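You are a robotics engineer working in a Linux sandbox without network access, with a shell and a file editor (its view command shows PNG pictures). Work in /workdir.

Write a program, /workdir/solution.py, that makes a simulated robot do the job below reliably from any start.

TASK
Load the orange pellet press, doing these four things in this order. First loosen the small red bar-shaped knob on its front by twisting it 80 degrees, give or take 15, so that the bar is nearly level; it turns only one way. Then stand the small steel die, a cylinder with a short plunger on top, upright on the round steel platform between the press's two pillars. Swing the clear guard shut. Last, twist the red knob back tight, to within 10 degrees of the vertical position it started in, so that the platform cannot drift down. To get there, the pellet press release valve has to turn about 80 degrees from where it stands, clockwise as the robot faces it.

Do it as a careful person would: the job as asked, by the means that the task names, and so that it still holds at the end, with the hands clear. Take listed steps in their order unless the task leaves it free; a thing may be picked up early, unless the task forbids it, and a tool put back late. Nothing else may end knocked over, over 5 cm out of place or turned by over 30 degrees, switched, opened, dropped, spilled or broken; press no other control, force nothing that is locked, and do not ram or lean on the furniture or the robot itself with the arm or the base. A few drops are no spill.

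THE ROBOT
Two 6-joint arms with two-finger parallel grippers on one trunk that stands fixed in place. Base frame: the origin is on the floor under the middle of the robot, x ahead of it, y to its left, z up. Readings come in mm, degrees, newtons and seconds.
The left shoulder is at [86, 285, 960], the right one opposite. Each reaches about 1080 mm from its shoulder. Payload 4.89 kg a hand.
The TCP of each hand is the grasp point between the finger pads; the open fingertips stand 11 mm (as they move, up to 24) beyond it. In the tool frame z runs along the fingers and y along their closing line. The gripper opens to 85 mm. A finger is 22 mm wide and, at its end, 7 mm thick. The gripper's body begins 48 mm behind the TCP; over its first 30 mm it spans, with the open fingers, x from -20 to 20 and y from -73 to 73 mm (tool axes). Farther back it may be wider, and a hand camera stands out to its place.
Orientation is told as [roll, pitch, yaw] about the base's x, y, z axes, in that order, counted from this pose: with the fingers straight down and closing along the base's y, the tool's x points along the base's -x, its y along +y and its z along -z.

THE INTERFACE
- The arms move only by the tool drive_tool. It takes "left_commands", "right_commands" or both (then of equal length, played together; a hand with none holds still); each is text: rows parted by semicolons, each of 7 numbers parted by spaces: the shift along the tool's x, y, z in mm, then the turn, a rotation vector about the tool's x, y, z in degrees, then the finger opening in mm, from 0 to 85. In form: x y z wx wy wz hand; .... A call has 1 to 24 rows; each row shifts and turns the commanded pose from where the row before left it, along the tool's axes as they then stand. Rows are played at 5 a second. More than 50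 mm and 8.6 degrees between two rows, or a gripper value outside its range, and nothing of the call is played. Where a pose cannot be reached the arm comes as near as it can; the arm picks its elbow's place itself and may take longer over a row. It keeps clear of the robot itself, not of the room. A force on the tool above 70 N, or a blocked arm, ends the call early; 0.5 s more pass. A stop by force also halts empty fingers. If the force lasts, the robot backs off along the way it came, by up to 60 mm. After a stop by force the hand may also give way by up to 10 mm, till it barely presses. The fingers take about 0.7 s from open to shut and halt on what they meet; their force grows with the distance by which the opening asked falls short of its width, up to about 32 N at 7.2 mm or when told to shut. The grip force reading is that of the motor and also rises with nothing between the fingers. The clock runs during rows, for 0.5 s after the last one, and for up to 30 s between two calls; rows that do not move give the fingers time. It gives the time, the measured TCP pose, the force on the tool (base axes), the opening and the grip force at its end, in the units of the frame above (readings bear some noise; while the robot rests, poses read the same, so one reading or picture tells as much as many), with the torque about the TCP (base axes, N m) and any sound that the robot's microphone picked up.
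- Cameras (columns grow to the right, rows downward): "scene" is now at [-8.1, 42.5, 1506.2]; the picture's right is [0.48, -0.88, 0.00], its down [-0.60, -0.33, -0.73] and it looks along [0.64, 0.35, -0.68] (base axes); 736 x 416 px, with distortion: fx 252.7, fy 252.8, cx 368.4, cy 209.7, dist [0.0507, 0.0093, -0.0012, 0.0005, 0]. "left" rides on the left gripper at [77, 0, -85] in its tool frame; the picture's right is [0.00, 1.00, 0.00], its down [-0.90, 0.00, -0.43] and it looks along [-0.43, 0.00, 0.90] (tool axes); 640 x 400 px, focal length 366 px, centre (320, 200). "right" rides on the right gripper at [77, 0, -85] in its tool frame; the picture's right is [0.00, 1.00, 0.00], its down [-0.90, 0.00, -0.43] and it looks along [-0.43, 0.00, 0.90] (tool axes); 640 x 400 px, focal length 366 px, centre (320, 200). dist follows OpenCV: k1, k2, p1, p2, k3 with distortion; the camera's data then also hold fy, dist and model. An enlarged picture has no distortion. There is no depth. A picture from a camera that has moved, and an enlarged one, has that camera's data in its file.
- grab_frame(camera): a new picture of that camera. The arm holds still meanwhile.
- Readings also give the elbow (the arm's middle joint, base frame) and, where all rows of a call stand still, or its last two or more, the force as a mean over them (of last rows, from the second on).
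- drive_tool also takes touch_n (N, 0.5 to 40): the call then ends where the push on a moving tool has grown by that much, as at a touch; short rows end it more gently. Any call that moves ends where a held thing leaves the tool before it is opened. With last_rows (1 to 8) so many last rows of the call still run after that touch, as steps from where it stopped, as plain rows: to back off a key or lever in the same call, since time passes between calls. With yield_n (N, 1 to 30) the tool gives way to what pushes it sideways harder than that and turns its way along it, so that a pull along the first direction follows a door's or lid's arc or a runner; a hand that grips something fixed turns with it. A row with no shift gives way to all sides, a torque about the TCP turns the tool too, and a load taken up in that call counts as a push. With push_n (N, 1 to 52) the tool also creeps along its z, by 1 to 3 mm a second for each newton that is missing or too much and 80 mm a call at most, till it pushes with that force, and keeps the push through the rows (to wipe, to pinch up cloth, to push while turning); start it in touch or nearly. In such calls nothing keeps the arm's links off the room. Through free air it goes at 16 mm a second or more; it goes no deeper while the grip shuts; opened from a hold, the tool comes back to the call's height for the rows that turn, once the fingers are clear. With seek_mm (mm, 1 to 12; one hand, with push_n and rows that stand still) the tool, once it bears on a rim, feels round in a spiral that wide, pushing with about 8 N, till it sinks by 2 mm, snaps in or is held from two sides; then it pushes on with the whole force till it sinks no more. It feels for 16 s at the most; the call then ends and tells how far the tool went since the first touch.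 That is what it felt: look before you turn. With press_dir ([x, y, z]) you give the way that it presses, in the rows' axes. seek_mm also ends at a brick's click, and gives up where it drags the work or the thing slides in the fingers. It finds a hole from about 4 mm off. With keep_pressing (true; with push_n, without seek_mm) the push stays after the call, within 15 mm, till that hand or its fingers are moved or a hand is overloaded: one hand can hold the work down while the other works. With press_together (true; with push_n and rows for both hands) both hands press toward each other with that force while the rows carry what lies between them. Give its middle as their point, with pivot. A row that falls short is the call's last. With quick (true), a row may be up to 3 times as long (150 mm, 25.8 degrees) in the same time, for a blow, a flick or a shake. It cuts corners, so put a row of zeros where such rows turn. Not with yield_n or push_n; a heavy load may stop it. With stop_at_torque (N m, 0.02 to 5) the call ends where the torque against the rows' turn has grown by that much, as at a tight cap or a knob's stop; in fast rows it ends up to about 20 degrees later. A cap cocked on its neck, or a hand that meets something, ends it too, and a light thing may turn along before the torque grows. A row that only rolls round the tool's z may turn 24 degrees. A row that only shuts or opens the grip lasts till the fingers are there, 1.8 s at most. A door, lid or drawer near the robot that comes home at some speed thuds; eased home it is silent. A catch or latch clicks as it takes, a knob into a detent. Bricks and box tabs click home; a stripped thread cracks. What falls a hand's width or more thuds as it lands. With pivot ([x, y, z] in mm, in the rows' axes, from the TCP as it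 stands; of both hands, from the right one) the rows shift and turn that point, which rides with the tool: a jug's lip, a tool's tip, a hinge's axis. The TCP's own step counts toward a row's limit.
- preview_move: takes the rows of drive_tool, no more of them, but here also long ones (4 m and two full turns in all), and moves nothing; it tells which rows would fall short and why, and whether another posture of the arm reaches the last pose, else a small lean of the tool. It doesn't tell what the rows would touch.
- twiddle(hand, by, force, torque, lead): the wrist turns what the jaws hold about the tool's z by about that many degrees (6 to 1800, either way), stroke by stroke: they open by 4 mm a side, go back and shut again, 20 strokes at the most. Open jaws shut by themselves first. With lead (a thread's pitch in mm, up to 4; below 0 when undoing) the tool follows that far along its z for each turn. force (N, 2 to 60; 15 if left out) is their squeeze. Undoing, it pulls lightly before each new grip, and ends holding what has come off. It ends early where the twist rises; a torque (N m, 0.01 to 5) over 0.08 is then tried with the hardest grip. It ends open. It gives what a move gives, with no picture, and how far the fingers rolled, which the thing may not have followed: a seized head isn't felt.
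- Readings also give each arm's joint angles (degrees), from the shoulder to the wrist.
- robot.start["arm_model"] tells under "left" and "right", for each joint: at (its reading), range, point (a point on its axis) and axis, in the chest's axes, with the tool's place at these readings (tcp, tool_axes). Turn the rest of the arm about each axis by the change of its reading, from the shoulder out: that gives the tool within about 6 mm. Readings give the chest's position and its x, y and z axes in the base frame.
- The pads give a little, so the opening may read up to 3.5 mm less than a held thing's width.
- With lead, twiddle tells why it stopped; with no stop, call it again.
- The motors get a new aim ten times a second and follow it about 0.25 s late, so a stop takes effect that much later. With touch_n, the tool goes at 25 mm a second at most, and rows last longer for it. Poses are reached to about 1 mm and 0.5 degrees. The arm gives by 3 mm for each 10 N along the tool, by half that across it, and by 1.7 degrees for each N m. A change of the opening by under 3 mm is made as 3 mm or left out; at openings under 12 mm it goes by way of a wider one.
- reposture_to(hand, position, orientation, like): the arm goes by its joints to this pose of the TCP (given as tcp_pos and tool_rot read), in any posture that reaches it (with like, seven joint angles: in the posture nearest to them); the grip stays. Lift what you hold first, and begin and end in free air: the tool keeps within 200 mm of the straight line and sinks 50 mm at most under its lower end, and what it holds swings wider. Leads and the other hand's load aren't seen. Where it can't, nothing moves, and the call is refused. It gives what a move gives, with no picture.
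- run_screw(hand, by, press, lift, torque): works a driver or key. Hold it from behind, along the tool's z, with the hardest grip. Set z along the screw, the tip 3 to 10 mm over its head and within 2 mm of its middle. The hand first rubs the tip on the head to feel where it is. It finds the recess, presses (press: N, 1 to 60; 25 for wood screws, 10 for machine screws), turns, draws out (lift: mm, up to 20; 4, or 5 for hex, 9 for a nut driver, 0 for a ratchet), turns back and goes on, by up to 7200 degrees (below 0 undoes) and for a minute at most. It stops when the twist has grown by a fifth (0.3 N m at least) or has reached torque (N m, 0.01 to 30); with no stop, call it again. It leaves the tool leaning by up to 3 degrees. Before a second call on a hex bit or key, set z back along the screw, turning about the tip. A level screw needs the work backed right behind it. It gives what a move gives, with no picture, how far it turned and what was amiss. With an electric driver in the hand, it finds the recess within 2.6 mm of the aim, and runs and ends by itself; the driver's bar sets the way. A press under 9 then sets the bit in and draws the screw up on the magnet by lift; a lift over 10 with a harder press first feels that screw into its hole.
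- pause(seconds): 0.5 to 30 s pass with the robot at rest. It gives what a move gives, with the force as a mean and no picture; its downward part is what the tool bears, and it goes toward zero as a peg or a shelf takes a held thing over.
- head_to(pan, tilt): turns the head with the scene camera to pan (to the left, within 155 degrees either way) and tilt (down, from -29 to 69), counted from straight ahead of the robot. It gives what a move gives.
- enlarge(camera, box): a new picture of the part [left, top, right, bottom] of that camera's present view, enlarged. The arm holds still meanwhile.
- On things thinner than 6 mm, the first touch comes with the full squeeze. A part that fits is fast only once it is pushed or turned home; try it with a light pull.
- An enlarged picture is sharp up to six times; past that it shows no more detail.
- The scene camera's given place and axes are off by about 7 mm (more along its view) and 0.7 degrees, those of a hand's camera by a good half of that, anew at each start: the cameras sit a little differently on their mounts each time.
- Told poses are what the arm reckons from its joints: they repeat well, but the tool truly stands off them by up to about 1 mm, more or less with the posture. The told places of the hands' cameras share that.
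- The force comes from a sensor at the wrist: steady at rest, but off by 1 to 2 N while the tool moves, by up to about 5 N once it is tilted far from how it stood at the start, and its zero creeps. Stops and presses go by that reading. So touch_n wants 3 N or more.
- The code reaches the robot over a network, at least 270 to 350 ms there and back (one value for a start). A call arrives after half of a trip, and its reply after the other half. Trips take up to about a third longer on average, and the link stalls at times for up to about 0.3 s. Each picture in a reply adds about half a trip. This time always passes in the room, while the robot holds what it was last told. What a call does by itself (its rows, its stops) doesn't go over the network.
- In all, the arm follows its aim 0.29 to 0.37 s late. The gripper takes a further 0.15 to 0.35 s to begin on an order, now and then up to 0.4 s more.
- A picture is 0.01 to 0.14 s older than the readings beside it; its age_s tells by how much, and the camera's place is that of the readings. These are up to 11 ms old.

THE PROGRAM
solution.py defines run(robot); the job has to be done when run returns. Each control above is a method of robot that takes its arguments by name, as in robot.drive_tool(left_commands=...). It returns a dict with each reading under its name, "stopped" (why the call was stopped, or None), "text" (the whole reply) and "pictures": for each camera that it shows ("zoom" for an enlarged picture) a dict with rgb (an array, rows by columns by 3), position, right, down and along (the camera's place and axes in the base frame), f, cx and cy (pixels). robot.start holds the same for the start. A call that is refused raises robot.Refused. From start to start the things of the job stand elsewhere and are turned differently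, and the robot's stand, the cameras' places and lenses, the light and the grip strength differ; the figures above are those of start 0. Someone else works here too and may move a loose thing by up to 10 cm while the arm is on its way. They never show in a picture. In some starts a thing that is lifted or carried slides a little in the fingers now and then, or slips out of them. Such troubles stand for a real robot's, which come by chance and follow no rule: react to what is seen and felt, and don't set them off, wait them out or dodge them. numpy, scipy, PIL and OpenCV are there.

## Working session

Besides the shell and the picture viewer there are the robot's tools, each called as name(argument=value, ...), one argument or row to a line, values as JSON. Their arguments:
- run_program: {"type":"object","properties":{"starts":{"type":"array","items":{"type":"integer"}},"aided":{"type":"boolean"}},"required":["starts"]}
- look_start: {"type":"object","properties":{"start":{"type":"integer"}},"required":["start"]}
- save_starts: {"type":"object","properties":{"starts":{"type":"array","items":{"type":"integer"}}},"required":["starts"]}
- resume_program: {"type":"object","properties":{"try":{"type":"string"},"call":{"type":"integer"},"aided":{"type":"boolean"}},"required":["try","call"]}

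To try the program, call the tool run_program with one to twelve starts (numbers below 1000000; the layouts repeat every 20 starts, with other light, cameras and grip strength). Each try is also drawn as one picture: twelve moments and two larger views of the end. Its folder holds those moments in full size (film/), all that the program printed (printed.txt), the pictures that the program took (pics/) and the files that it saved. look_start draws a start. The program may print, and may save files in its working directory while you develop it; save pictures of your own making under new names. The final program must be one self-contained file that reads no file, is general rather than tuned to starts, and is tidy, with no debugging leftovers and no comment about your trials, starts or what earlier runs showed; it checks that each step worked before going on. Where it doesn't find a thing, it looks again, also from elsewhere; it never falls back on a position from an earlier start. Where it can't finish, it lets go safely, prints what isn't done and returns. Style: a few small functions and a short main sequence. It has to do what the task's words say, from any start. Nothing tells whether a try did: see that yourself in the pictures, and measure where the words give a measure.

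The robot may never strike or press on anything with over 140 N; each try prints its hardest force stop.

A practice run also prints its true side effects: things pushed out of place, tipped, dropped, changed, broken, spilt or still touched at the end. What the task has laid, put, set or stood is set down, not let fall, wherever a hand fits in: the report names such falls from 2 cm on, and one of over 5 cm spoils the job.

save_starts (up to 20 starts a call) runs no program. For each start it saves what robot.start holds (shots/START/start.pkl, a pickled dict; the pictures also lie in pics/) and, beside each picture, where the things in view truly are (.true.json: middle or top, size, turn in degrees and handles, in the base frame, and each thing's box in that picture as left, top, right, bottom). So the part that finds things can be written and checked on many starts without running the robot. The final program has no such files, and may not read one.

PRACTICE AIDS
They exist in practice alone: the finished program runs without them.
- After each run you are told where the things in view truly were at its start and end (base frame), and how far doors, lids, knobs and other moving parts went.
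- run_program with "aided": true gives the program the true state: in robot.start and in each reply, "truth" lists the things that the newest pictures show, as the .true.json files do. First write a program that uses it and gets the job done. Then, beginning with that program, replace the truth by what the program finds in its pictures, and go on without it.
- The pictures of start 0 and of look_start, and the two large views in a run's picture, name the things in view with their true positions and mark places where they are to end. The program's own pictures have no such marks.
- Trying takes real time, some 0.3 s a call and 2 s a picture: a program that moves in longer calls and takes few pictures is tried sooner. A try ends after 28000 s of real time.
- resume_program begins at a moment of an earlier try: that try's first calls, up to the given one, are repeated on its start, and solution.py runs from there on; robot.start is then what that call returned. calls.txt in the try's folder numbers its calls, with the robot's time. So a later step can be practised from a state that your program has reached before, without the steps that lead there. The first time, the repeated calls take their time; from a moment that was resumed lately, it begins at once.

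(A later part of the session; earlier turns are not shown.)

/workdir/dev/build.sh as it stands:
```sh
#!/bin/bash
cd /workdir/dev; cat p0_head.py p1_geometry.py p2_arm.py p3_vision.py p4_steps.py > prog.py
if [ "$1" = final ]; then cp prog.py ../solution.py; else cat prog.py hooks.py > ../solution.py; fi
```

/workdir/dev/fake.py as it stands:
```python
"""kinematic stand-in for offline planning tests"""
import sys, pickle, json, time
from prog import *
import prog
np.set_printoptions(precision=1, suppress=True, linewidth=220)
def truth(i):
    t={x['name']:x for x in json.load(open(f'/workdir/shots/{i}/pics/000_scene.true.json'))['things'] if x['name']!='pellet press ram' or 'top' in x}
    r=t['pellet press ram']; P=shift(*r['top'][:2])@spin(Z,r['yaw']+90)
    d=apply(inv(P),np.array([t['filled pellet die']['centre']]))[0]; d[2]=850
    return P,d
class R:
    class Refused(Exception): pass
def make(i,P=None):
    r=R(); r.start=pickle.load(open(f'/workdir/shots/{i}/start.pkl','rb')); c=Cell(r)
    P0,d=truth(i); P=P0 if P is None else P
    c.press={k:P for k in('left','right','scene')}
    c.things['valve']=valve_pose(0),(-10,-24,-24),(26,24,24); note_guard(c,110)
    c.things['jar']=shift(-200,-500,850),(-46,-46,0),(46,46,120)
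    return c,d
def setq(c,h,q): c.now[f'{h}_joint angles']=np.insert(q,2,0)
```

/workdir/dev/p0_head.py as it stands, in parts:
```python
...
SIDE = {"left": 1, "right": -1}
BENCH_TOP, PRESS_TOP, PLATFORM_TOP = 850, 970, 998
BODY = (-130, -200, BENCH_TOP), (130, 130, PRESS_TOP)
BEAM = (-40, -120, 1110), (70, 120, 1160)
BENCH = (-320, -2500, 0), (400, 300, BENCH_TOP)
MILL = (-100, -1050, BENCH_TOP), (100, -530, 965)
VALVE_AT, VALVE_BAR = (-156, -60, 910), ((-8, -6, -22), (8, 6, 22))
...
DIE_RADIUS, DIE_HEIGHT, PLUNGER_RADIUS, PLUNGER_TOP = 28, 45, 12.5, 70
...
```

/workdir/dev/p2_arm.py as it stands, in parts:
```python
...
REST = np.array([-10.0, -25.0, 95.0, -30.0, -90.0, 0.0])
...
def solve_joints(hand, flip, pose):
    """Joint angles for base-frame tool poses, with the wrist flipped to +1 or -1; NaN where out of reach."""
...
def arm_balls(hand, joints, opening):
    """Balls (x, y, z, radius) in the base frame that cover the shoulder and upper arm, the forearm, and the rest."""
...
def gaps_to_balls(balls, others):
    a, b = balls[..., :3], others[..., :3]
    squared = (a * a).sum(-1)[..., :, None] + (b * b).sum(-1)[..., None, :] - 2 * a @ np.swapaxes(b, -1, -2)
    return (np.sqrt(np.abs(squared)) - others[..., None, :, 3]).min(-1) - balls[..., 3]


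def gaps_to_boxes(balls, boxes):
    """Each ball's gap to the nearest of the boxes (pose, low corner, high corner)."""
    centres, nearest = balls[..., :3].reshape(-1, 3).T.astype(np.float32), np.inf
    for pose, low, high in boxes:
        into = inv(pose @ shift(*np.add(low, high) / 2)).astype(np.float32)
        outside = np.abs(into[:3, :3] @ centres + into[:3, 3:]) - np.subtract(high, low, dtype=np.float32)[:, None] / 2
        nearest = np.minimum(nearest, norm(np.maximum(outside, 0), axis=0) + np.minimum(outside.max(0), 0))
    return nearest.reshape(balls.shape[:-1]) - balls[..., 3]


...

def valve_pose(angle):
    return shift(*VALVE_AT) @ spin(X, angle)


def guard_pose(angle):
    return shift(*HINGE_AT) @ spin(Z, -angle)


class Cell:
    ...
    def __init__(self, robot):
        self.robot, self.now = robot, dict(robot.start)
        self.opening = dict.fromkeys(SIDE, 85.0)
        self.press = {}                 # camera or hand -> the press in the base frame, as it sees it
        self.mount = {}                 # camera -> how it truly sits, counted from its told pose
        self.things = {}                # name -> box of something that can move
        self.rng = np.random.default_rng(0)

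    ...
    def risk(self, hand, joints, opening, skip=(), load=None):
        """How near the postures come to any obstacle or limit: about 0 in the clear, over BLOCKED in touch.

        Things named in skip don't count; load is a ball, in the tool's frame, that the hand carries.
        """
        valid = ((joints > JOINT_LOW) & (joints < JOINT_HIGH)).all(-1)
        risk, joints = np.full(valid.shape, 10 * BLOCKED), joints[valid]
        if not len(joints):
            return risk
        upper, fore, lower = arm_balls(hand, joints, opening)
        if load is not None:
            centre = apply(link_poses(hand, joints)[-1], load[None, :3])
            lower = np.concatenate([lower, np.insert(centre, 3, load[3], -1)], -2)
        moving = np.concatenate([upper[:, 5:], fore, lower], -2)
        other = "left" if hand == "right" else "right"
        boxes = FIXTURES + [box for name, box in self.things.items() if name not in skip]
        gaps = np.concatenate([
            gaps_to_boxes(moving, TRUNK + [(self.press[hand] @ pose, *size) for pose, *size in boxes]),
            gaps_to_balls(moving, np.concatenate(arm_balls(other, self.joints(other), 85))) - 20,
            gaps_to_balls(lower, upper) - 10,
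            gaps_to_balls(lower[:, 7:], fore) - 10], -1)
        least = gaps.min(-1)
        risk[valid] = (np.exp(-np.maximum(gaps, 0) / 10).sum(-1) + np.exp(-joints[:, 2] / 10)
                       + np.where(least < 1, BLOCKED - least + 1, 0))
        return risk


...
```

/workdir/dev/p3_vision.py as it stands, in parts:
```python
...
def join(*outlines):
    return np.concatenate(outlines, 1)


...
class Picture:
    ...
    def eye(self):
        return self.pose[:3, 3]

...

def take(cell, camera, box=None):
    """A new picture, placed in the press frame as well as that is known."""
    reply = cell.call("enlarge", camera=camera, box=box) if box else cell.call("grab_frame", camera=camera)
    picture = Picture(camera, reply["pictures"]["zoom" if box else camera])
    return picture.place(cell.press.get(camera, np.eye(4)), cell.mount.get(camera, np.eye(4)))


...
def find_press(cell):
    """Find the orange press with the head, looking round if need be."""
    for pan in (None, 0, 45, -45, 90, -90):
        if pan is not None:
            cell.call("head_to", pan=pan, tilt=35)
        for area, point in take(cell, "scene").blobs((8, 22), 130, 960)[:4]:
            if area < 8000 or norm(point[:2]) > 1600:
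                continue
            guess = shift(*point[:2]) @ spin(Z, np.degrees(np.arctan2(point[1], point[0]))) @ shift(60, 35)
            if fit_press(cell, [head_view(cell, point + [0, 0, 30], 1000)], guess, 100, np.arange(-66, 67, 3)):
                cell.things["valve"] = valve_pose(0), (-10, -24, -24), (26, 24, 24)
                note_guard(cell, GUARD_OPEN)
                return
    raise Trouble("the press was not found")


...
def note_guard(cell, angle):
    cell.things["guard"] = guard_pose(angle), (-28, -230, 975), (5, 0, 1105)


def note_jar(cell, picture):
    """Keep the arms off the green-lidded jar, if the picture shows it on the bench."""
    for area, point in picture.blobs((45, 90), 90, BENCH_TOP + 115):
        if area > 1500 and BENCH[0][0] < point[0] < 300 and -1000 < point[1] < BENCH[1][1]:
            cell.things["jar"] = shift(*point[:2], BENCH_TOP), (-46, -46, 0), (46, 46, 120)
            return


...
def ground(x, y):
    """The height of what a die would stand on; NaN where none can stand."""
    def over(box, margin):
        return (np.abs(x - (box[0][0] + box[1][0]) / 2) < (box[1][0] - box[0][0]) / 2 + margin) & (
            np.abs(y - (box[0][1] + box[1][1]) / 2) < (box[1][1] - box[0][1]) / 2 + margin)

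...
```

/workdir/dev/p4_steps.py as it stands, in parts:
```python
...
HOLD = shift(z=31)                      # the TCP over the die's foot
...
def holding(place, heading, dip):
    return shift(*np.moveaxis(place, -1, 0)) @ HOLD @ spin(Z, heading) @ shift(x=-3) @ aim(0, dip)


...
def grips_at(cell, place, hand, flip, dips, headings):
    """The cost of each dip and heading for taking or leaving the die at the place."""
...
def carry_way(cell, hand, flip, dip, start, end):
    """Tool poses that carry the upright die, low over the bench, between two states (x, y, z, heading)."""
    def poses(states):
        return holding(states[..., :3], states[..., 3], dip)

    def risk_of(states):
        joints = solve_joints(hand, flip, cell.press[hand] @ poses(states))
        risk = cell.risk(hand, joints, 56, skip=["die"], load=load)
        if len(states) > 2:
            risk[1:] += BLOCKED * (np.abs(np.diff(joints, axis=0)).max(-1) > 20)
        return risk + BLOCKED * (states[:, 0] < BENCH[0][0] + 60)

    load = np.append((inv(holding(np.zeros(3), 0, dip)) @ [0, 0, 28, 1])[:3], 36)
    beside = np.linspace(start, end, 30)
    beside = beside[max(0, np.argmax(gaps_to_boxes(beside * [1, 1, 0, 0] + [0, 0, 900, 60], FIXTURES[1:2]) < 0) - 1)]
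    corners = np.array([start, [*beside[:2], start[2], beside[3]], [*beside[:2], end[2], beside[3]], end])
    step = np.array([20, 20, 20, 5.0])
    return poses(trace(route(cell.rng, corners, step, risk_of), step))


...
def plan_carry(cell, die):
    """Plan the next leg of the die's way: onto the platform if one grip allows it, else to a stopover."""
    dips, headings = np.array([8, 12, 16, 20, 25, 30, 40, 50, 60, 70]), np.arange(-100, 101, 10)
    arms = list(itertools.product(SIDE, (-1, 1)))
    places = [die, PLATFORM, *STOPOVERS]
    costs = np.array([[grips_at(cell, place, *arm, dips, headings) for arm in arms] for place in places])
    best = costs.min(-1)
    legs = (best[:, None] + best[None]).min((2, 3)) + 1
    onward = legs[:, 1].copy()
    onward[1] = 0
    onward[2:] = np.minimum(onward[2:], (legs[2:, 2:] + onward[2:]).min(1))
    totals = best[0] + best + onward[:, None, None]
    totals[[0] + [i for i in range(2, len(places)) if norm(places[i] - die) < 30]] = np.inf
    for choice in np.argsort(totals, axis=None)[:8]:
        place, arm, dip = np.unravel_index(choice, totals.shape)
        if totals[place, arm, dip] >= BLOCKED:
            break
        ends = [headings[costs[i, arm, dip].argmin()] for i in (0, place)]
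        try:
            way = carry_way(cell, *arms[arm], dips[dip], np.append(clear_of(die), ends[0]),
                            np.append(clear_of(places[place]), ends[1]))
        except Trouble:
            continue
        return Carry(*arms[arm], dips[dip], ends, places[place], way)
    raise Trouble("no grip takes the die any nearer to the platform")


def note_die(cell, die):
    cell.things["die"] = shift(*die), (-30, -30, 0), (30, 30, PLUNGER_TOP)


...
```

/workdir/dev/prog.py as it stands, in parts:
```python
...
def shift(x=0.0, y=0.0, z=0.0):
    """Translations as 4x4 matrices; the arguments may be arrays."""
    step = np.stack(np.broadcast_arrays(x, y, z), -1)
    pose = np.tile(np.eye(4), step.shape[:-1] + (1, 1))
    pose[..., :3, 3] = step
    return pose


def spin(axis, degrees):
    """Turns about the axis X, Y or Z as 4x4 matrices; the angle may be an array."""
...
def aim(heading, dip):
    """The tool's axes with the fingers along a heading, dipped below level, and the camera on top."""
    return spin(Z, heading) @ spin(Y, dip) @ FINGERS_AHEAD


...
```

```bash
cd /workdir/dev; export OMP_NUM_THREADS=1; python - <<'E'
s=open('p0_head.py').read()
s=s.replace("MILL = (-100, -1050, BENCH_TOP), (100, -530, 965)","MILL = (-81, -1050, BENCH_TOP), (81, -539, 958)")
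open('p0_head.py','w').write(s)
s=open('p2_arm.py').read()
old=s[s.index("def gaps_to_boxes("):s.index("def valve_pose(")]
new='''Solid = namedtuple("Solid", "pose half rounded")


def box(low, high, pose=np.eye(4)):
    return Solid(pose @ shift(*np.add(low, high) / 2), np.subtract(high, low) / 2, False)


def post(x, y, low, high, radius):
    return Solid(shift(x, y, (low + high) / 2), np.array([radius, (high - low) / 2]), True)


def gaps_to_solids(balls, solids):
    centres, nearest = balls[..., :3].reshape(-1, 3).T.astype(np.float32), np.inf
    for pose, half, rounded in solids:
        into = inv(pose).astype(np.float32)
        local = np.abs(into[:3, :3] @ centres + into[:3, 3:])
        outside = (np.stack([norm(local[:2], axis=0), local[2]]) if rounded else local) - np.float32(half)[:, None]
        nearest = np.minimum(nearest, norm(np.maximum(outside, 0), axis=0) + np.minimum(outside.max(0), 0))
    return nearest.reshape(balls.shape[:-1]) - balls[..., 3]


# ---------------------------------------------------------------- the robot and what it knows

TRUNK = [box((-130, -600, 740), (165, 600, 797)), box((-120, -30, 797), (-20, 30, 1450)),
         box((-130, -110, 1430), (50, 110, 1620))]
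FIXTURES = [
    box(*BENCH), box(*BODY), box(*MILL),
    box(BEAM[0], (70, 120, 1176)),                                                  # beam with its nuts
    post(20, 90, PRESS_TOP, 1110, 16), post(20, -90, PRESS_TOP, 1110, 16),          # pillars
    post(0, 0, PRESS_TOP, PLATFORM_TOP, 42), post(0, 0, 1075, 1110, 22),            # platform and anvil
    box((-165, 14, 866), (-130, 106, 958)),                                         # gauge
    box((-17, -17, -20), (17, 17, 385), shift(90, -170, 1015) @ spin(Y, -47)),      # pump lever
    box((-120, -1050, 850), (130, -800, 1010)),                                     # the mill's motor
    box((380, -2500, 0), (500, 1200, 2500)), box((180, -700, 1500), (400, 300, 2000)),    # wall and shelf
    box((-700, 700, 0), (400, 1200, 2000))]                                         # cabinet


'''
s=s.replace(old,new)
s=s.replace("""        boxes = FIXTURES + [box for name, box in self.things.items() if name not in skip]
""","""        solids = FIXTURES + [solid for name, solid in self.things.items() if name not in skip]
""")
s=s.replace("gaps_to_boxes(moving, TRUNK + [(self.press[hand] @ pose, *size) for pose, *size in boxes]),","gaps_to_solids(moving, TRUNK + [(self.press[hand] @ pose, *shape) for pose, *shape in solids]),")
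s=s.replace("# name -> box of something that can move","# name -> the solid of something that can move")
open('p2_arm.py','w').write(s)
s=open('p3_vision.py').read()
s=s.replace("""cell.things["valve"] = valve_pose(0), (-10, -24, -24), (26, 24, 24)""","""cell.things["valve"] = box((-10, -24, -24), (26, 24, 24), valve_pose(0))""")
s=s.replace("""cell.things["guard"] = guard_pose(angle), (-28, -230, 975), (5, 0, 1105)""","""cell.things["guard"] = box((-28, -230, 975), (5, 0, 1105), guard_pose(angle))""")
s=s.replace("""shift(*point[:2], BENCH_TOP), (-46, -46, 0), (46, 46, 120)""","""post(*point[:2], BENCH_TOP, BENCH_TOP + 120, 45)""")
s=s.replace("def take(cell, camera, box=None):","def take(cell, camera, part=None):").replace("""camera=camera, box=box) if box else""","""camera=camera, box=part) if part else""").replace('''["zoom" if box else camera]''','''["zoom" if part else camera]''')
s=s.replace("def over(box, margin):","def over(block, margin):").replace("box[0][0] + box[1][0]","block[0][0] + block[1][0]").replace("box[1][0] - box[0][0]","block[1][0] - block[0][0]").replace("box[0][1] + box[1][1]","block[0][1] + block[1][1]").replace("box[1][1] - box[0][1]","block[1][1] - block[0][1]")
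open('p3_vision.py','w').write(s)
s=open('p4_steps.py').read()
s=s.replace("gaps_to_boxes","gaps_to_solids").replace("""shift(*die), (-30, -30, 0), (30, 30, PLUNGER_TOP)""","""post(*die, die[2] + PLUNGER_TOP, DIE_RADIUS + 2)""")
open('p4_steps.py','w').write(s)
s=open('fake.py').read()
s=s.replace("valve_pose(0),(-10,-24,-24),(26,24,24)","box((-10,-24,-24),(26,24,24),valve_pose(0))").replace("shift(-200,-500,850),(-46,-46,0),(46,46,120)","post(-200,-500,850,970,45)")
s+='''
def why(c,h,q,op,skip=('die',)):
    up,fo,lo=arm_balls(h,q,op); mv=np.concatenate([up[5:],fo,lo]); out=[]
    names=[f'up{i+5}' for i in range(len(up)-5)]+[f'fo{i}' for i in range(len(fo))]+[f'lo{i}' for i in range(len(lo))]
    fx='bench body mill beam pilL pilR plat anvil gauge lever motor wall shelf cab'.split()
    for n,s in list(zip(fx,FIXTURES))+[(k,v) for k,v in c.things.items() if k not in skip]:
        g=gaps_to_solids(mv,[(c.press[h]@s[0],*s[1:])]); out.append((g.min(),n,names[g.argmin()]))
    g=gaps_to_solids(mv,TRUNK); out.append((g.min(),'trunk',names[g.argmin()]))
    out.append(((gaps_to_balls(lo,up)-10).min(),'selfup','')); out.append(((gaps_to_balls(lo[7:],fo)-10).min(),'selffore',''))
    return ' '.join(f'{n}/{b}:{g:.0f}' for g,n,b in sorted(out)[:3])
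'''
open('fake.py','w').write(s)
E
./build.sh; cat > t3.py <<'E'
from fake import *
dips, headings = np.arange(10,121,5), np.arange(-180, 180, 5)
for i in map(int,sys.argv[1:]):
    c,d=make(i); print(i,d, c.press['left'][:2,3])
    for h in SIDE: setq(c,h,REST)
    for arm in itertools.product(SIDE,(-1,1)):
        co=grips_at(c,d,*arm,dips,headings)
        for k,dd in enumerate(dips):
            if co[k].min()<115:
                hd=headings[co[k].argmin()]; q=solve_joints(*arm,c.press['left']@holding(d,hd,dd))
                print('  ',arm,dd,hd,round(co[k].min(),1),q,why(c,arm[0],q,80))
E
python t3.py 2 5
```

```text
2 [ -96. -478.  850.] [750. 200.]
   ('left', -1) 15 -75 112.8 [ 30.5  59.4  51.4   0.2 -47.4 -14.3] bench/lo9:-3 jar/lo21:-2 body/lo2:-0
   ('left', 1) 45 -100 110.1 [ 30.7  57.4  58.3 135.2  48.6 118.1] body/fo2:2 jar/lo13:15 bench/lo15:16
   ('left', 1) 50 -95 2.8 [ 32.1  56.2  58.8 135.9  55.1 123.8] jar/lo21:11 body/fo2:14 bench/lo15:16
   ('left', 1) 55 -90 3.1 [ 33.6  55.5  58.1 134.9  61.5 129.1] jar/lo21:4 bench/lo15:16 body/fo2:26
   ('left', 1) 60 -80 112.1 [ 35.7  54.8  58.1 135.3  69.6 139.8] jar/lo21:-6 bench/lo15:16 body/fo2:35
   ('left', 1) 70 -25 111.4 [  42.9   57.5   49.2  125.8   96.  -163.2] jar/lo27:-4 bench/lo15:17 mill/lo13:29
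   ('left', 1) 75 -25 5.0 [  42.4   59.7   42.7  116.8   94.4 -163.1] jar/lo27:2 bench/lo15:17 mill/lo13:30
   ('left', 1) 80 -25 3.7 [  42.    62.9   34.6  107.1   92.9 -163.2] jar/lo11:6 bench/lo15:17 mill/lo8:25
   ('left', 1) 85 -25 3.0 [  41.6   67.6   23.5   96.    91.4 -163.4] jar/lo11:8 bench/lo15:18 mill/lo8:19
   ('left', 1) 100 150 2.8 [ 41.7  63.9  32.7 106.3  92.   11.5] jar/lo8:7 bench/lo13:17 mill/lo16:28
   ('left', 1) 105 150 3.5 [ 42.   60.4  41.4 116.5  93.1  11.6] jar/lo26:3 bench/lo13:17 mill/lo16:28
   ('left', 1) 110 155 103.6 [ 42.7  58.5  47.3 124.9  96.   16.7] jar/lo6:1 bench/lo13:17 mill/lo16:23
   ('left', 1) 115 155 111.8 [ 43.1  56.9  52.8 133.6  97.6  16.5] jar/lo6:-5 bench/lo13:16 mill/lo16:23
   ('left', 1) 120 100 114.6 [ 36.   55.6  56.6 134.7  69.7 -39.9] jar/lo24:-8 bench/lo13:16 body/fo2:35
   ('right', -1) 65 -110 111.9 [   9.5   62.    40.1  269.1 -111.6  121.9] bench/lo15:16 jar/lo13:19 mill/lo14:36
   ('right', -1) 70 -120 1.7 [   7.3   61.2   40.2  269.  -105.8  129. ] bench/lo15:17 jar/lo13:25 mill/lo22:29
   ('right', -1) 75 -135 2.4 [  4.8  59.9  41.6 269.9 -99.6 140.8] jar/lo8:12 mill/lo22:12 bench/lo15:17
   ('right', -1) 105 -20 3.2 [ -1.1  58.7  44.7 269.1 -85.2  18.3] mill/lo25:6 bench/lo13:17 jar/lo11:24
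   ('right', -1) 110 55 1.9 [   6.5   61.2   40.5  268.2 -104.9  -46.8] bench/lo13:17 mill/lo23:19 jar/lo16:22
   ('right', -1) 115 65 1.9 [   8.6   62.5   39.5  267.5 -110.6  -53.7] bench/lo13:16 jar/lo16:17 mill/lo15:27
   ('right', -1) 120 75 2.4 [  10.8   62.5   40.8  269.2 -116.7  -60.8] jar/lo24:11 bench/lo13:16 mill/lo15:33
   ('right', 1) 25 -105 111.4 [ 18.3  48.6  69.1  68.  139.2 -32.7] selffore/:-3 body/lo2:5 bench/lo9:13
   ('right', 1) 30 -130 1.7 [ 12.9  55.1  52.8  53.8 121.5 -20.7] bench/lo15:17 mill/lo14:23 jar/lo13:30
   ('right', 1) 35 -125 1.4 [ 13.4  50.2  60.6  63.9 122.9 -27. ] bench/lo15:16 mill/lo14:25 jar/lo13:26
   ('right', 1) 40 -125 1.3 [ 12.8  47.1  64.8  70.5 121.  -30.3] bench/lo15:16 mill/lo14:25 jar/lo13:26
   ('right', 1) 45 -125 1.3 [ 12.   44.2  68.8  76.8 118.8 -33.4] bench/lo15:16 mill/lo14:26 jar/lo13:27
   ('right', 1) 50 -125 1.3 [ 11.2  41.5  72.7  83.  116.4 -36.3] bench/lo15:16 mill/lo14:26 jar/lo13:27
   ('right', 1) 55 -120 1.3 [ 10.9  37.9  78.5  91.8 115.7 -43.4] bench/lo15:16 jar/lo13:24 mill/lo14:29
   ('right', 1) 60 -120 1.3 [  9.8  35.6  81.9  97.1 112.6 -46.1] bench/lo15:16 jar/lo13:24 mill/lo14:29
   ('right', 1) 65 -120 1.4 [  8.6  33.3  85.1 102.2 109.3 -48.6] bench/lo15:16 jar/lo13:24 mill/lo14:29
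   ('right', 1) 70 -120 1.5 [  7.3  31.3  88.3 107.1 105.8 -51. ] bench/lo15:17 jar/lo13:25 mill/lo22:29
   ('right', 1) 75 -120 1.6 [  5.8  29.3  91.4 111.8 102.1 -53.2] bench/lo15:17 jar/lo8:22 mill/lo22:26
   ('right', 1) 80 -120 1.8 [  4.3  27.5  94.5 116.3  98.2 -55.3] bench/lo15:17 jar/lo8:18 mill/lo22:24
   ('right', 1) 85 -120 2.1 [  2.7  25.9  97.4 120.6  94.2 -57.2] jar/lo8:15 bench/lo15:18 mill/lo22:21
   ('right', 1) 90 145 2.3 [  0.6  24.5 100.3 124.8  90.   35.6] jar/lo8:13 mill/lo9:17 bench/lo13:18
   ('right', 1) 95 -20 2.3 [   0.2   25.5   97.5  118.3   88.3 -159.9] mill/lo8:13 jar/lo11:13 bench/lo13:18
   ('right', 1) 100 60 2.2 [  3.9  27.   95.3 116.7  98.3 124.3] jar/lo24:16 bench/lo13:17 mill/lo23:18
   ('right', 1) 105 60 1.9 [  5.4  28.8  92.3 112.3 102.2 126.4] bench/lo13:17 jar/lo24:19 mill/lo23:21
   ('right', 1) 110 55 1.7 [  6.5  31.2  88.1 105.7 104.9 133.2] bench/lo13:17 mill/lo23:19 jar/lo16:22
   ('right', 1) 115 55 1.6 [  7.7  33.4  84.7 100.5 108.1 135.5] bench/lo13:16 mill/lo23:21 jar/lo16:22
   ('right', 1) 120 55 1.5 [  8.9  35.7  81.2  95.1 111.1 138. ] bench/lo13:16 mill/lo15:21 jar/lo16:22
5 [ 101. -272.  850.] [950. 200.]
   ('right', 1) 50 35 109.1 [  8.   79.4  15.2 131.4  73.1 158.7] jar/fo9:-2 mill/fo2:3 bench/lo15:16
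```

```bash
cd /workdir/dev; export OMP_NUM_THREADS=1; python - <<'E'
s=open('p4_steps.py').read()
s=s.replace("@ HOLD @ spin(Z, heading) @ shift(x=-3) @ aim(0, dip)","@ HOLD @ aim(heading, dip) @ shift(z=-2 - np.asarray(dip) / 7)")
s=s.replace("dips, headings = np.array([8, 12, 16, 20, 25, 30, 40, 50, 60, 70]), np.arange(-100, 101, 10)","dips, headings = np.array([8, 12, 16, 20, 25, 30, 40, 45, 50, 60, 70, 80]), np.arange(-144, 145, 8)")
open('p4_steps.py','w').write(s)
E
./build.sh; cat > t4.py <<'E'
from fake import *
rng=np.random.default_rng(int(sys.argv[1]))
dips, headings = np.array([8, 12, 16, 20, 25, 30, 40, 45, 50, 60, 70, 80]), np.arange(-144, 145, 8)
for i in map(int,sys.argv[2:]):
    c,d0=make(i); bad=[]; n=0
    for h in SIDE: setq(c,h,REST)
    while n<25:
        a=rng.uniform(0,6.3); r=rng.uniform(30,100)*(n>0); d=d0+[r*np.cos(a),r*np.sin(a),0]
        g=gaps_to_solids(np.array([[d[0],d[1],900,28.]]),FIXTURES[1:3]+[c.things['jar']])[0]
        if g<8: continue
        n+=1
        best=min(grips_at(c,d,*arm,dips,headings).min() for arm in itertools.product(SIDE,(-1,1)))
        if best>=100: bad.append((int(d[0]),int(d[1]),int(g),int(best)))
    print(i,d0[:2],c.press['left'][:2,3],len(bad),bad[:8],flush=True)
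E
(python t4.py 0 0 1 2 3 4 5 6 7 8 9 > /tmp/a.txt &); python t4.py 1 10 11 12 13 14 15 16 17 18 19 > /tmp/b.txt; sleep 8; cat /tmp/a.txt /tmp/b.txt
```

```text
0 [  66. -276.] [900. 250.] 1 [(164, -276, 55, 148)]
1 [ -72.8 -471.6] [389. 813.] 0 []
2 [ -96. -478.] [750. 200.] 1 [(-115, -516, 12, 104)]
3 [ -62. -436.] [900. 300.] 1 [(-113, -514, 13, 105)]
4 [  39. -452.] [950. 200.] 0 []
5 [ 101. -272.] [950. 200.] 11 [(137, -290, 62, 149), (132, -335, 107, 119), (129, -258, 30, 154), (138, -277, 49, 158), (148, -244, 20, 1000), (143, -260, 34, 1000), (140, -285, 57, 156), (154, -341, 115, 153)]
6 [ -52. -341.] [1000.  250.] 0 []
7 [  20. -261.] [900. 200.] 0 []
8 [-109. -375.] [950. 200.] 0 []
9 [-112. -336.] [1050.  200.] 0 []
10 [  63. -433.] [900. 200.] 0 []
11 [  25. -341.] [900. 200.] 0 []
12 [ -70. -406.] [750. 300.] 0 []
13 [  56. -277.] [900. 150.] 0 []
14 [-124. -385.] [900. 250.] 0 []
15 [ -61. -437.] [900. 300.] 1 [(-118, -513, 9, 104)]
16 [ -38. -267.] [900. 250.] 0 []
17 [  67. -280.] [900. 250.] 0 []
18 [  30. -445.] [950. 200.] 0 []
19 [-105. -327.] [900. 300.] 0 []
```

run_program(
  starts=[0,1,2,5],
  aided=true,
)

```text
start 0: the program ran to its end; ended at 64 s after 34 calls; force stops 0; side effects: none; picture: runs/012_start0/film.png
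truly, at the start (base frame, mm): pellet press release valve middle [749.0, 190.0, 910.0], turned to 0.0 degrees (shut 0.0, open 90.0); filled pellet die middle [966.0, -26.0, 872.0], turned 93.0 degrees; pellet press ram top [900.0, 250.0, 998.0], turned -90.0 degrees; pellet press guard middle [720.0, 403.0, 1040.0], turned to 110.0 degrees (shut 0.0, open 110.0); pellet press gauge needle middle [742.0, 314.0, 909.0], turned to -0.0 degrees (shut 0.0, open 245.0); pellet press pump lever middle [814.0, 80.0, 1178.0], turned to -0.0 degrees (shut 0.0, open 32.0)
truly, at the end (base frame, mm): pellet press release valve middle [749.0, 190.0, 910.0], turned to 79.2 degrees (shut 0.0, open 90.0); filled pellet die middle [966.0, -26.0, 872.0], turned 93.0 degrees; pellet press ram top [900.0, 250.0, 998.0], turned -90.0 degrees; pellet press guard middle [720.0, 403.0, 1040.0], turned to 110.0 degrees (shut 0.0, open 110.0)
truly, parts that move: pellet press release valve turns from 0 (shut) to 90 (open) degrees: 0 at the start, 0 to 79.2 on the way, 79.2 at the end; pellet press guard turns from 0 (shut) to 110 (open) degrees: 110 at the start, 110 to 110 on the way, 110 at the end; pellet press gauge needle turns from 0 (shut) to 245 (open) degrees: -0 at the start, -0 to -0 on the way, -0 at the end; pellet press pump lever turns from 0 (shut) to 32 (open) degrees: -0 at the start, -0 to -0 on the way, -0 at the end; pellet press ram slides from 0 (shut) to 16 (open) mm: -0 at the start, -0 to -0 on the way, -0 at the end; powder bench first top drawer slides from 0 (shut) to 370 (open) mm: 0 at the start, 0 to 0 on the way, 0 at the end; die plunger slides from 0 (shut) to 4 (open) mm: 0 at the start, 0 to 0 on the way, 0 at the end; powder bench first upper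 drawer slides from 0 (shut) to 370 (open) mm: 0 at the start, 0 to 0 on the way, 0 at the end
Stopped: no grip takes the die any nearer to the platform. Not done: stand the die on the platform, shut the guard, tighten the valve, clear the hands.

start 1: the program ran to its end; ended at 27 s after 18 calls; force stops 0; side effects: none; picture: runs/012_start1/film.png
truly, at the start (base frame, mm): pellet press release valve middle [325.0, 664.0, 910.0], turned to 0.0 degrees (shut 0.0, open 90.0); filled pellet die middle [671.0, 428.0, 872.0], turned 45.0 degrees; pellet press ram top [389.0, 813.0, 998.0], turned -45.0 degrees; pellet press guard middle [154.0, 794.0, 1040.0], turned to 110.0 degrees (shut 0.0, open 110.0); pellet press pump lever middle [449.0, 632.0, 1178.0], turned to -0.0 degrees (shut 0.0, open 32.0)
truly, at the end (base frame, mm): pellet press release valve middle [325.0, 664.0, 910.0], turned to 0.0 degrees (shut 0.0, open 90.0); filled pellet die middle [671.0, 428.0, 872.0], turned 45.0 degrees; pellet press ram top [389.0, 813.0, 998.0], turned -45.0 degrees; pellet press guard middle [154.0, 794.0, 1040.0], turned to 110.0 degrees (shut 0.0, open 110.0); pellet press pump lever middle [449.0, 632.0, 1178.0], turned to -0.0 degrees (shut 0.0, open 32.0); milling jar middle [601.0, 318.0, 910.0], turned -45.0 degrees; pellet press gauge needle middle [232.0, 747.0, 909.0], turned to -0.0 degrees (shut 0.0, open 245.0); die plunger middle [671.0, 428.0, 907.0], slid to 0.0 (shut 0.0, open 4.0); pellet press middle [405.0, 779.0, 1013.0], turned -45.0 degrees; pellet press ram middle [389.0, 813.0, 985.0], slid to -0.0 (shut 0.0, open 16.0)
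truly, parts that move: pellet press release valve turns from 0 (shut) to 90 (open) degrees: 0 at the start, 0 to 0 on the way, 0 at the end; pellet press guard turns from 0 (shut) to 110 (open) degrees: 110 at the start, 110 to 110 on the way, 110 at the end; pellet press pump lever turns from 0 (shut) to 32 (open) degrees: -0 at the start, -0 to -0 on the way, -0 at the end; pellet press gauge needle turns from 0 (shut) to 245 (open) degrees: -0 at the start, -0 to -0 on the way, -0 at the end; die plunger slides from 0 (shut) to 4 (open) mm: 0 at the start, 0 to 0 on the way, 0 at the end; pellet press ram slides from 0 (shut) to 16 (open) mm: -0 at the start, -0 to -0 on the way, -0 at the end
Trying the valve again: no hand has room to get there
Trying the valve again: no hand has room to get there
Trying the valve again: no hand has room to get there
Trying the valve again: no hand has room to get there
Trying the valve again: no hand has room to get there
Stopped: the valve does not get to its angle. Not done: loosen the valve, stand the die on the platform, shut the guard, tighten the valve, clear the hands.

start 2: the program ran to its end; ended at 117 s after 62 calls; force stops 0; side effects: press lever is still touched; picture: runs/012_start2/film.png
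truly, at the start (base frame, mm): pellet press release valve middle [599.0, 140.0, 910.0], turned to 0.0 degrees (shut 0.0, open 90.0); filled pellet die middle [654.0, -278.0, 872.0], turned 43.0 degrees; pellet press ram top [750.0, 200.0, 998.0], turned -90.0 degrees; pellet press guard middle [570.0, 353.0, 1040.0], turned to 110.0 degrees (shut 0.0, open 110.0); pellet press pump lever middle [664.0, 30.0, 1178.0], turned to -0.0 degrees (shut 0.0, open 32.0); pellet press gauge needle middle [592.0, 264.0, 909.0], turned to -0.0 degrees (shut 0.0, open 245.0); pellet press ram middle [750.0, 200.0, 985.0], slid to -0.0 (shut 0.0, open 16.0); pellet press middle [737.0, 165.0, 1013.0], turned -90.0 degrees
truly, at the end (base frame, mm): pellet press release valve middle [599.0, 140.0, 910.0], turned to 78.8 degrees (shut 0.0, open 90.0); filled pellet die middle [670.0, -214.0, 872.0], turned 81.0 degrees; pellet press ram top [750.0, 200.0, 998.0], turned -90.0 degrees; pellet press guard middle [570.0, 353.0, 1040.0], turned to 110.0 degrees (shut 0.0, open 110.0); die plunger middle [670.0, -214.0, 907.0], slid to 0.2 (shut 0.0, open 4.0); milling jar middle [550.0, -300.0, 910.0], turned -90.0 degrees; pellet press pump lever middle [664.0, 30.0, 1178.0], turned to -0.0 degrees (shut 0.0, open 32.0); pellet press middle [737.0, 165.0, 1013.0], turned -90.0 degrees; pellet press ram middle [750.0, 200.0, 985.0], slid to -0.0 (shut 0.0, open 16.0); roller mill idler roller middle [714.0, -495.0, 905.0], turned to -0.0 degrees (shut 0.0, open 360.0); roller mill drive roller middle [786.0, -495.0, 905.0], turned to 0.0 degrees (shut 0.0, open 360.0); pellet press gauge needle middle [591.0, 264.0, 910.0], turned to -0.0 degrees (shut 0.0, open 245.0); powder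 bench first top drawer middle [647.0, 196.0, 677.0], slid to 0.0 (shut 0.0, open 370.0)
truly, parts that move: pellet press release valve turns from 0 (shut) to 90 (open) degrees: 0 at the start, 0 to 78.8 on the way, 78.8 at the end; pellet press guard turns from 0 (shut) to 110 (open) degrees: 110 at the start, 110 to 110 on the way, 110 at the end; pellet press pump lever turns from 0 (shut) to 32 (open) degrees: -0 at the start, -0 to -0 on the way, -0 at the end; pellet press gauge needle turns from 0 (shut) to 245 (open) degrees: -0 at the start, -0 to -0 on the way, -0 at the end; pellet press ram slides from 0 (shut) to 16 (open) mm: -0 at the start, -0 to -0 on the way, -0 at the end; die plunger slides from 0 (shut) to 4 (open) mm: 0 at the start, 0 to 0.2 on the way, 0.2 at the end; powder bench first top drawer slides from 0 (shut) to 370 (open) mm: 0 at the start, 0 to 0 on the way, 0 at the end; powder bench first upper drawer slides from 0 (shut) to 370 (open) mm: 0 at the start, 0 to 0 on the way, 0 at the end
Looking for the die again: the right hand was stopped: stopped in row 15 (right hand): the held thing left the tool; the commanded pose is now the measured one
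Stopped: the right hand was stopped: stopped in row 5 (right hand): the arm was blocked (hand on something outside); the commanded pose is now the measured one. Not done: stand the die on the platform, shut the guard, tighten the valve, clear the hands.

start 5: the program ran to its end; ended at 261 s after 130 calls; force stops 0; side effects: none; picture: runs/012_start5/film.png
truly, at the start (base frame, mm): pellet press release valve middle [799.0, 140.0, 910.0], turned to 0.0 degrees (shut 0.0, open 90.0); filled pellet die middle [1051.0, -72.0, 872.0], turned 35.0 degrees; pellet press ram top [950.0, 200.0, 998.0], turned -90.0 degrees; pellet press guard middle [770.0, 353.0, 1040.0], turned to 110.0 degrees (shut 0.0, open 110.0)
truly, at the end (base frame, mm): pellet press release valve middle [799.0, 140.0, 910.0], turned to 0.8 degrees (shut 0.0, open 90.0); filled pellet die middle [951.0, 198.0, 1020.0], turned 132.0 degrees; pellet press ram top [950.0, 200.0, 998.0], turned -90.0 degrees; pellet press guard middle [878.0, 198.0, 1040.0], turned to 0.0 degrees (shut 0.0, open 110.0)
truly, parts that move: pellet press release valve turns from 0 (shut) to 90 (open) degrees: 0 at the start, 0 to 78.5 on the way, 0.8 at the end; pellet press guard turns from 0 (shut) to 110 (open) degrees: 110 at the start, 0 to 110 on the way, 0 at the end; pellet press gauge needle turns from 0 (shut) to 245 (open) degrees: -0 at the start, -0 to -0 on the way, -0 at the end; pellet press ram slides from 0 (shut) to 16 (open) mm: -0 at the start, -0 to -0 on the way, -0 at the end; pellet press pump lever turns from 0 (shut) to 32 (open) degrees: -0 at the start, -0 to -0 on the way, -0 at the end; die plunger slides from 0 (shut) to 4 (open) mm: 0 at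 the start, 0 to 0.1 on the way, 0.1 at the end; powder bench first top drawer slides from 0 (shut) to 370 (open) mm: 0 at the start, 0 to 0 on the way, 0 at the end; powder bench first upper drawer slides from 0 (shut) to 370 (open) mm: 0 at the start, 0 to 0 on the way, 0 at the end
The press is loaded.
```

```bash
cd /workdir/runs; for s in 0 1 2; do echo == $s; grep -v " rep " 012_start$s/log.txt | cut -c1-210 | tail -n $([ $s = 2 ] && echo 24 || echo 14); done
```

```text
== 0
55.9 pic#5 left {'valve': 79.2, 'die': (array([  65.4, -275.9,  850. ]), 0), 'guard': 110.0}
  > read_angle 79 cpu 0.1 score last 0.10 top 0.77
  > route (31, 0.21) cpu 0.0
63.4 pic#6 scene {'valve': 79.2, 'die': (array([  57.6, -279.7,  850. ]), 0), 'guard': 110.0}
  > locate_die [  64.5 -278.5  850. ] cpu 0.7 score last 0.63 top 0.63
  ! route TROUBLE no clear way was found
  ! route TROUBLE no clear way was found
  ! route TROUBLE no clear way was found
  ! route TROUBLE no clear way was found
  ! route TROUBLE no clear way was found
  ! route TROUBLE no clear way was found
  ! route TROUBLE no clear way was found
  ! route TROUBLE no clear way was found
  ! plan_carry TROUBLE no grip takes the die any nearer to the platform
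== 1
24.1 pic#5 right {'valve': 0.0, 'die': (array([ -81.4, -478.6,  850. ]), 0), 'guard': 110.0}
  > read_angle 1 cpu 0.1 score last -0.10 top 0.37
  ! choose TROUBLE no hand has room to get there
  > choose (np.float64(0.23), 'right', -1, 53, array([ 57. ,  38.1,  66.2,  -1. , -62.1,  -7.3])) cpu 0.0
24.1 pic#6 right {'valve': 0.0, 'die': (array([ -81.4, -478.6,  850. ]), 0), 'guard': 110.0}
  > read_angle 1 cpu 0.1 score last -0.04 top 0.37
  ! choose TROUBLE no hand has room to get there
  > choose (np.float64(0.23), 'right', -1, 53, array([ 57. ,  38.1,  66.2,  -1. , -62.1,  -7.3])) cpu 0.0
24.1 pic#7 right {'valve': 0.0, 'die': (array([ -81.4, -478.6,  850. ]), 0), 'guard': 110.0}
  > read_angle 1 cpu 0.1 score last -0.07 top 0.36
  ! choose TROUBLE no hand has room to get there
  > choose (np.float64(0.23), 'right', -1, 53, array([ 57. ,  38.1,  66.2,  -1. , -62.1,  -7.3])) cpu 0.0
24.1 pic#8 right {'valve': 0.0, 'die': (array([ -81.4, -478.6,  850. ]), 0), 'guard': 110.0}
  > read_angle 0 cpu 0.1 score last -0.09 top 0.36
== 2
  > route (31, 0.29) cpu 0.0
66.3 pic#5 scene {'valve': 78.8, 'die': (array([-104.1, -485.2,  850. ]), 0), 'guard': 110.0}
  > locate_die [ -96.7 -480.2  850. ] cpu 0.6 score last 0.66 top 0.66
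  > route (54, 0.43) cpu 0.3
  > plan_carry (array([ -96.7, -480.2,  850. ]), 'right', 1, 50, [-120, 16], array([-88, -45, 970]), 54) cpu 2.0
  > choose (np.float64(0.24), 'right', -1, 25, array([  54.4,    8.5,   97.5,    3.3, -123.9,    7.2])) cpu 0.0
  > route (34, 0.01) cpu 0.0
74.5 pic#6 right {'valve': 78.8, 'die': (array([ -96.3, -478.3,  850. ]), 0), 'guard': 110.0}
  > choose (np.float64(0.12), 'right', -1, 38, array([  55.9,   17.6,   75.4,  -25.3, -119.9,  -49. ])) cpu 0.0
  > route (13, 0.01) cpu 0.0
79.6 pic#7 right {'valve': 78.8, 'die': (array([ -96.3, -478.3,  850. ]), 0), 'guard': 110.0}
  > fit_press (True, 'right', [751.38, 201.06, 0.1], array([ 1. , -0.3, -0.6])) cpu 0.2 score last 0.74 top 0.75
  > route (80, 0.21) cpu 0.1
99.6 r x3  [ -66.6 -427.8  953.3] F [-3.   2.4  2.1] T [-0.09, -0.47, 0.41] w 80.4 0.1  
99.6 pic#8 right {'valve': 78.8, 'die': (array([ -98.2, -478.9,  850. ]), 0), 'guard': 110.0}
  > locate_die [ -96.  -477.4  850. ] cpu 0.1 score last 0.74 top 0.74
101.7 r x2  [ -75.7 -442.4  930.1] F [-3.1  1.4  1.6] T [-0.02, -0.43, 0.37] w 80.1 0.1  
104.9 r x11 {'touch_n': 6} [ -92.6 -471.8  886.9] F [-3.1  2.1  1.7] T [-0.09, -0.45, 0.39] w 80.4 0.0  
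104.9 pic#9 right {'valve': 78.8, 'die': (array([ -98.2, -478.9,  850. ]), 0), 'guard': 110.0}
  > locate_die [ -96.3 -477.9  850. ] cpu 0.1 score last 0.43 top 0.43
108.2 r x3  [ -93.  -471.8  887.1] F [-1.6  2.4  1.6] T [0.13, -0.34, 0.31] w 54.4 40.8  
111.8 r x24  [ -94.4 -381.   924.2] F [-1.8  1.4  2. ] T [0.06, -0.19, 0.17] w 20.4 1.9 stopped in row 15 (right hand): the held thing left the tool; the commanded 
114.4 r x3  [ -94.7 -381.2  924.1] F [-1.5  2.1  2.3] T [0.0, -0.13, 0.1] w 80.1 0.0  
116.3 r x5  [-111.1 -341.5  968.8] F [-0.4  2.5  2.4] T [-0.03, -0.05, 0.04] w 80.1 0.0 stopped in row 5 (right hand): the arm was blocked (hand on something outsi ['the right wrist leant on something, up to 69
```

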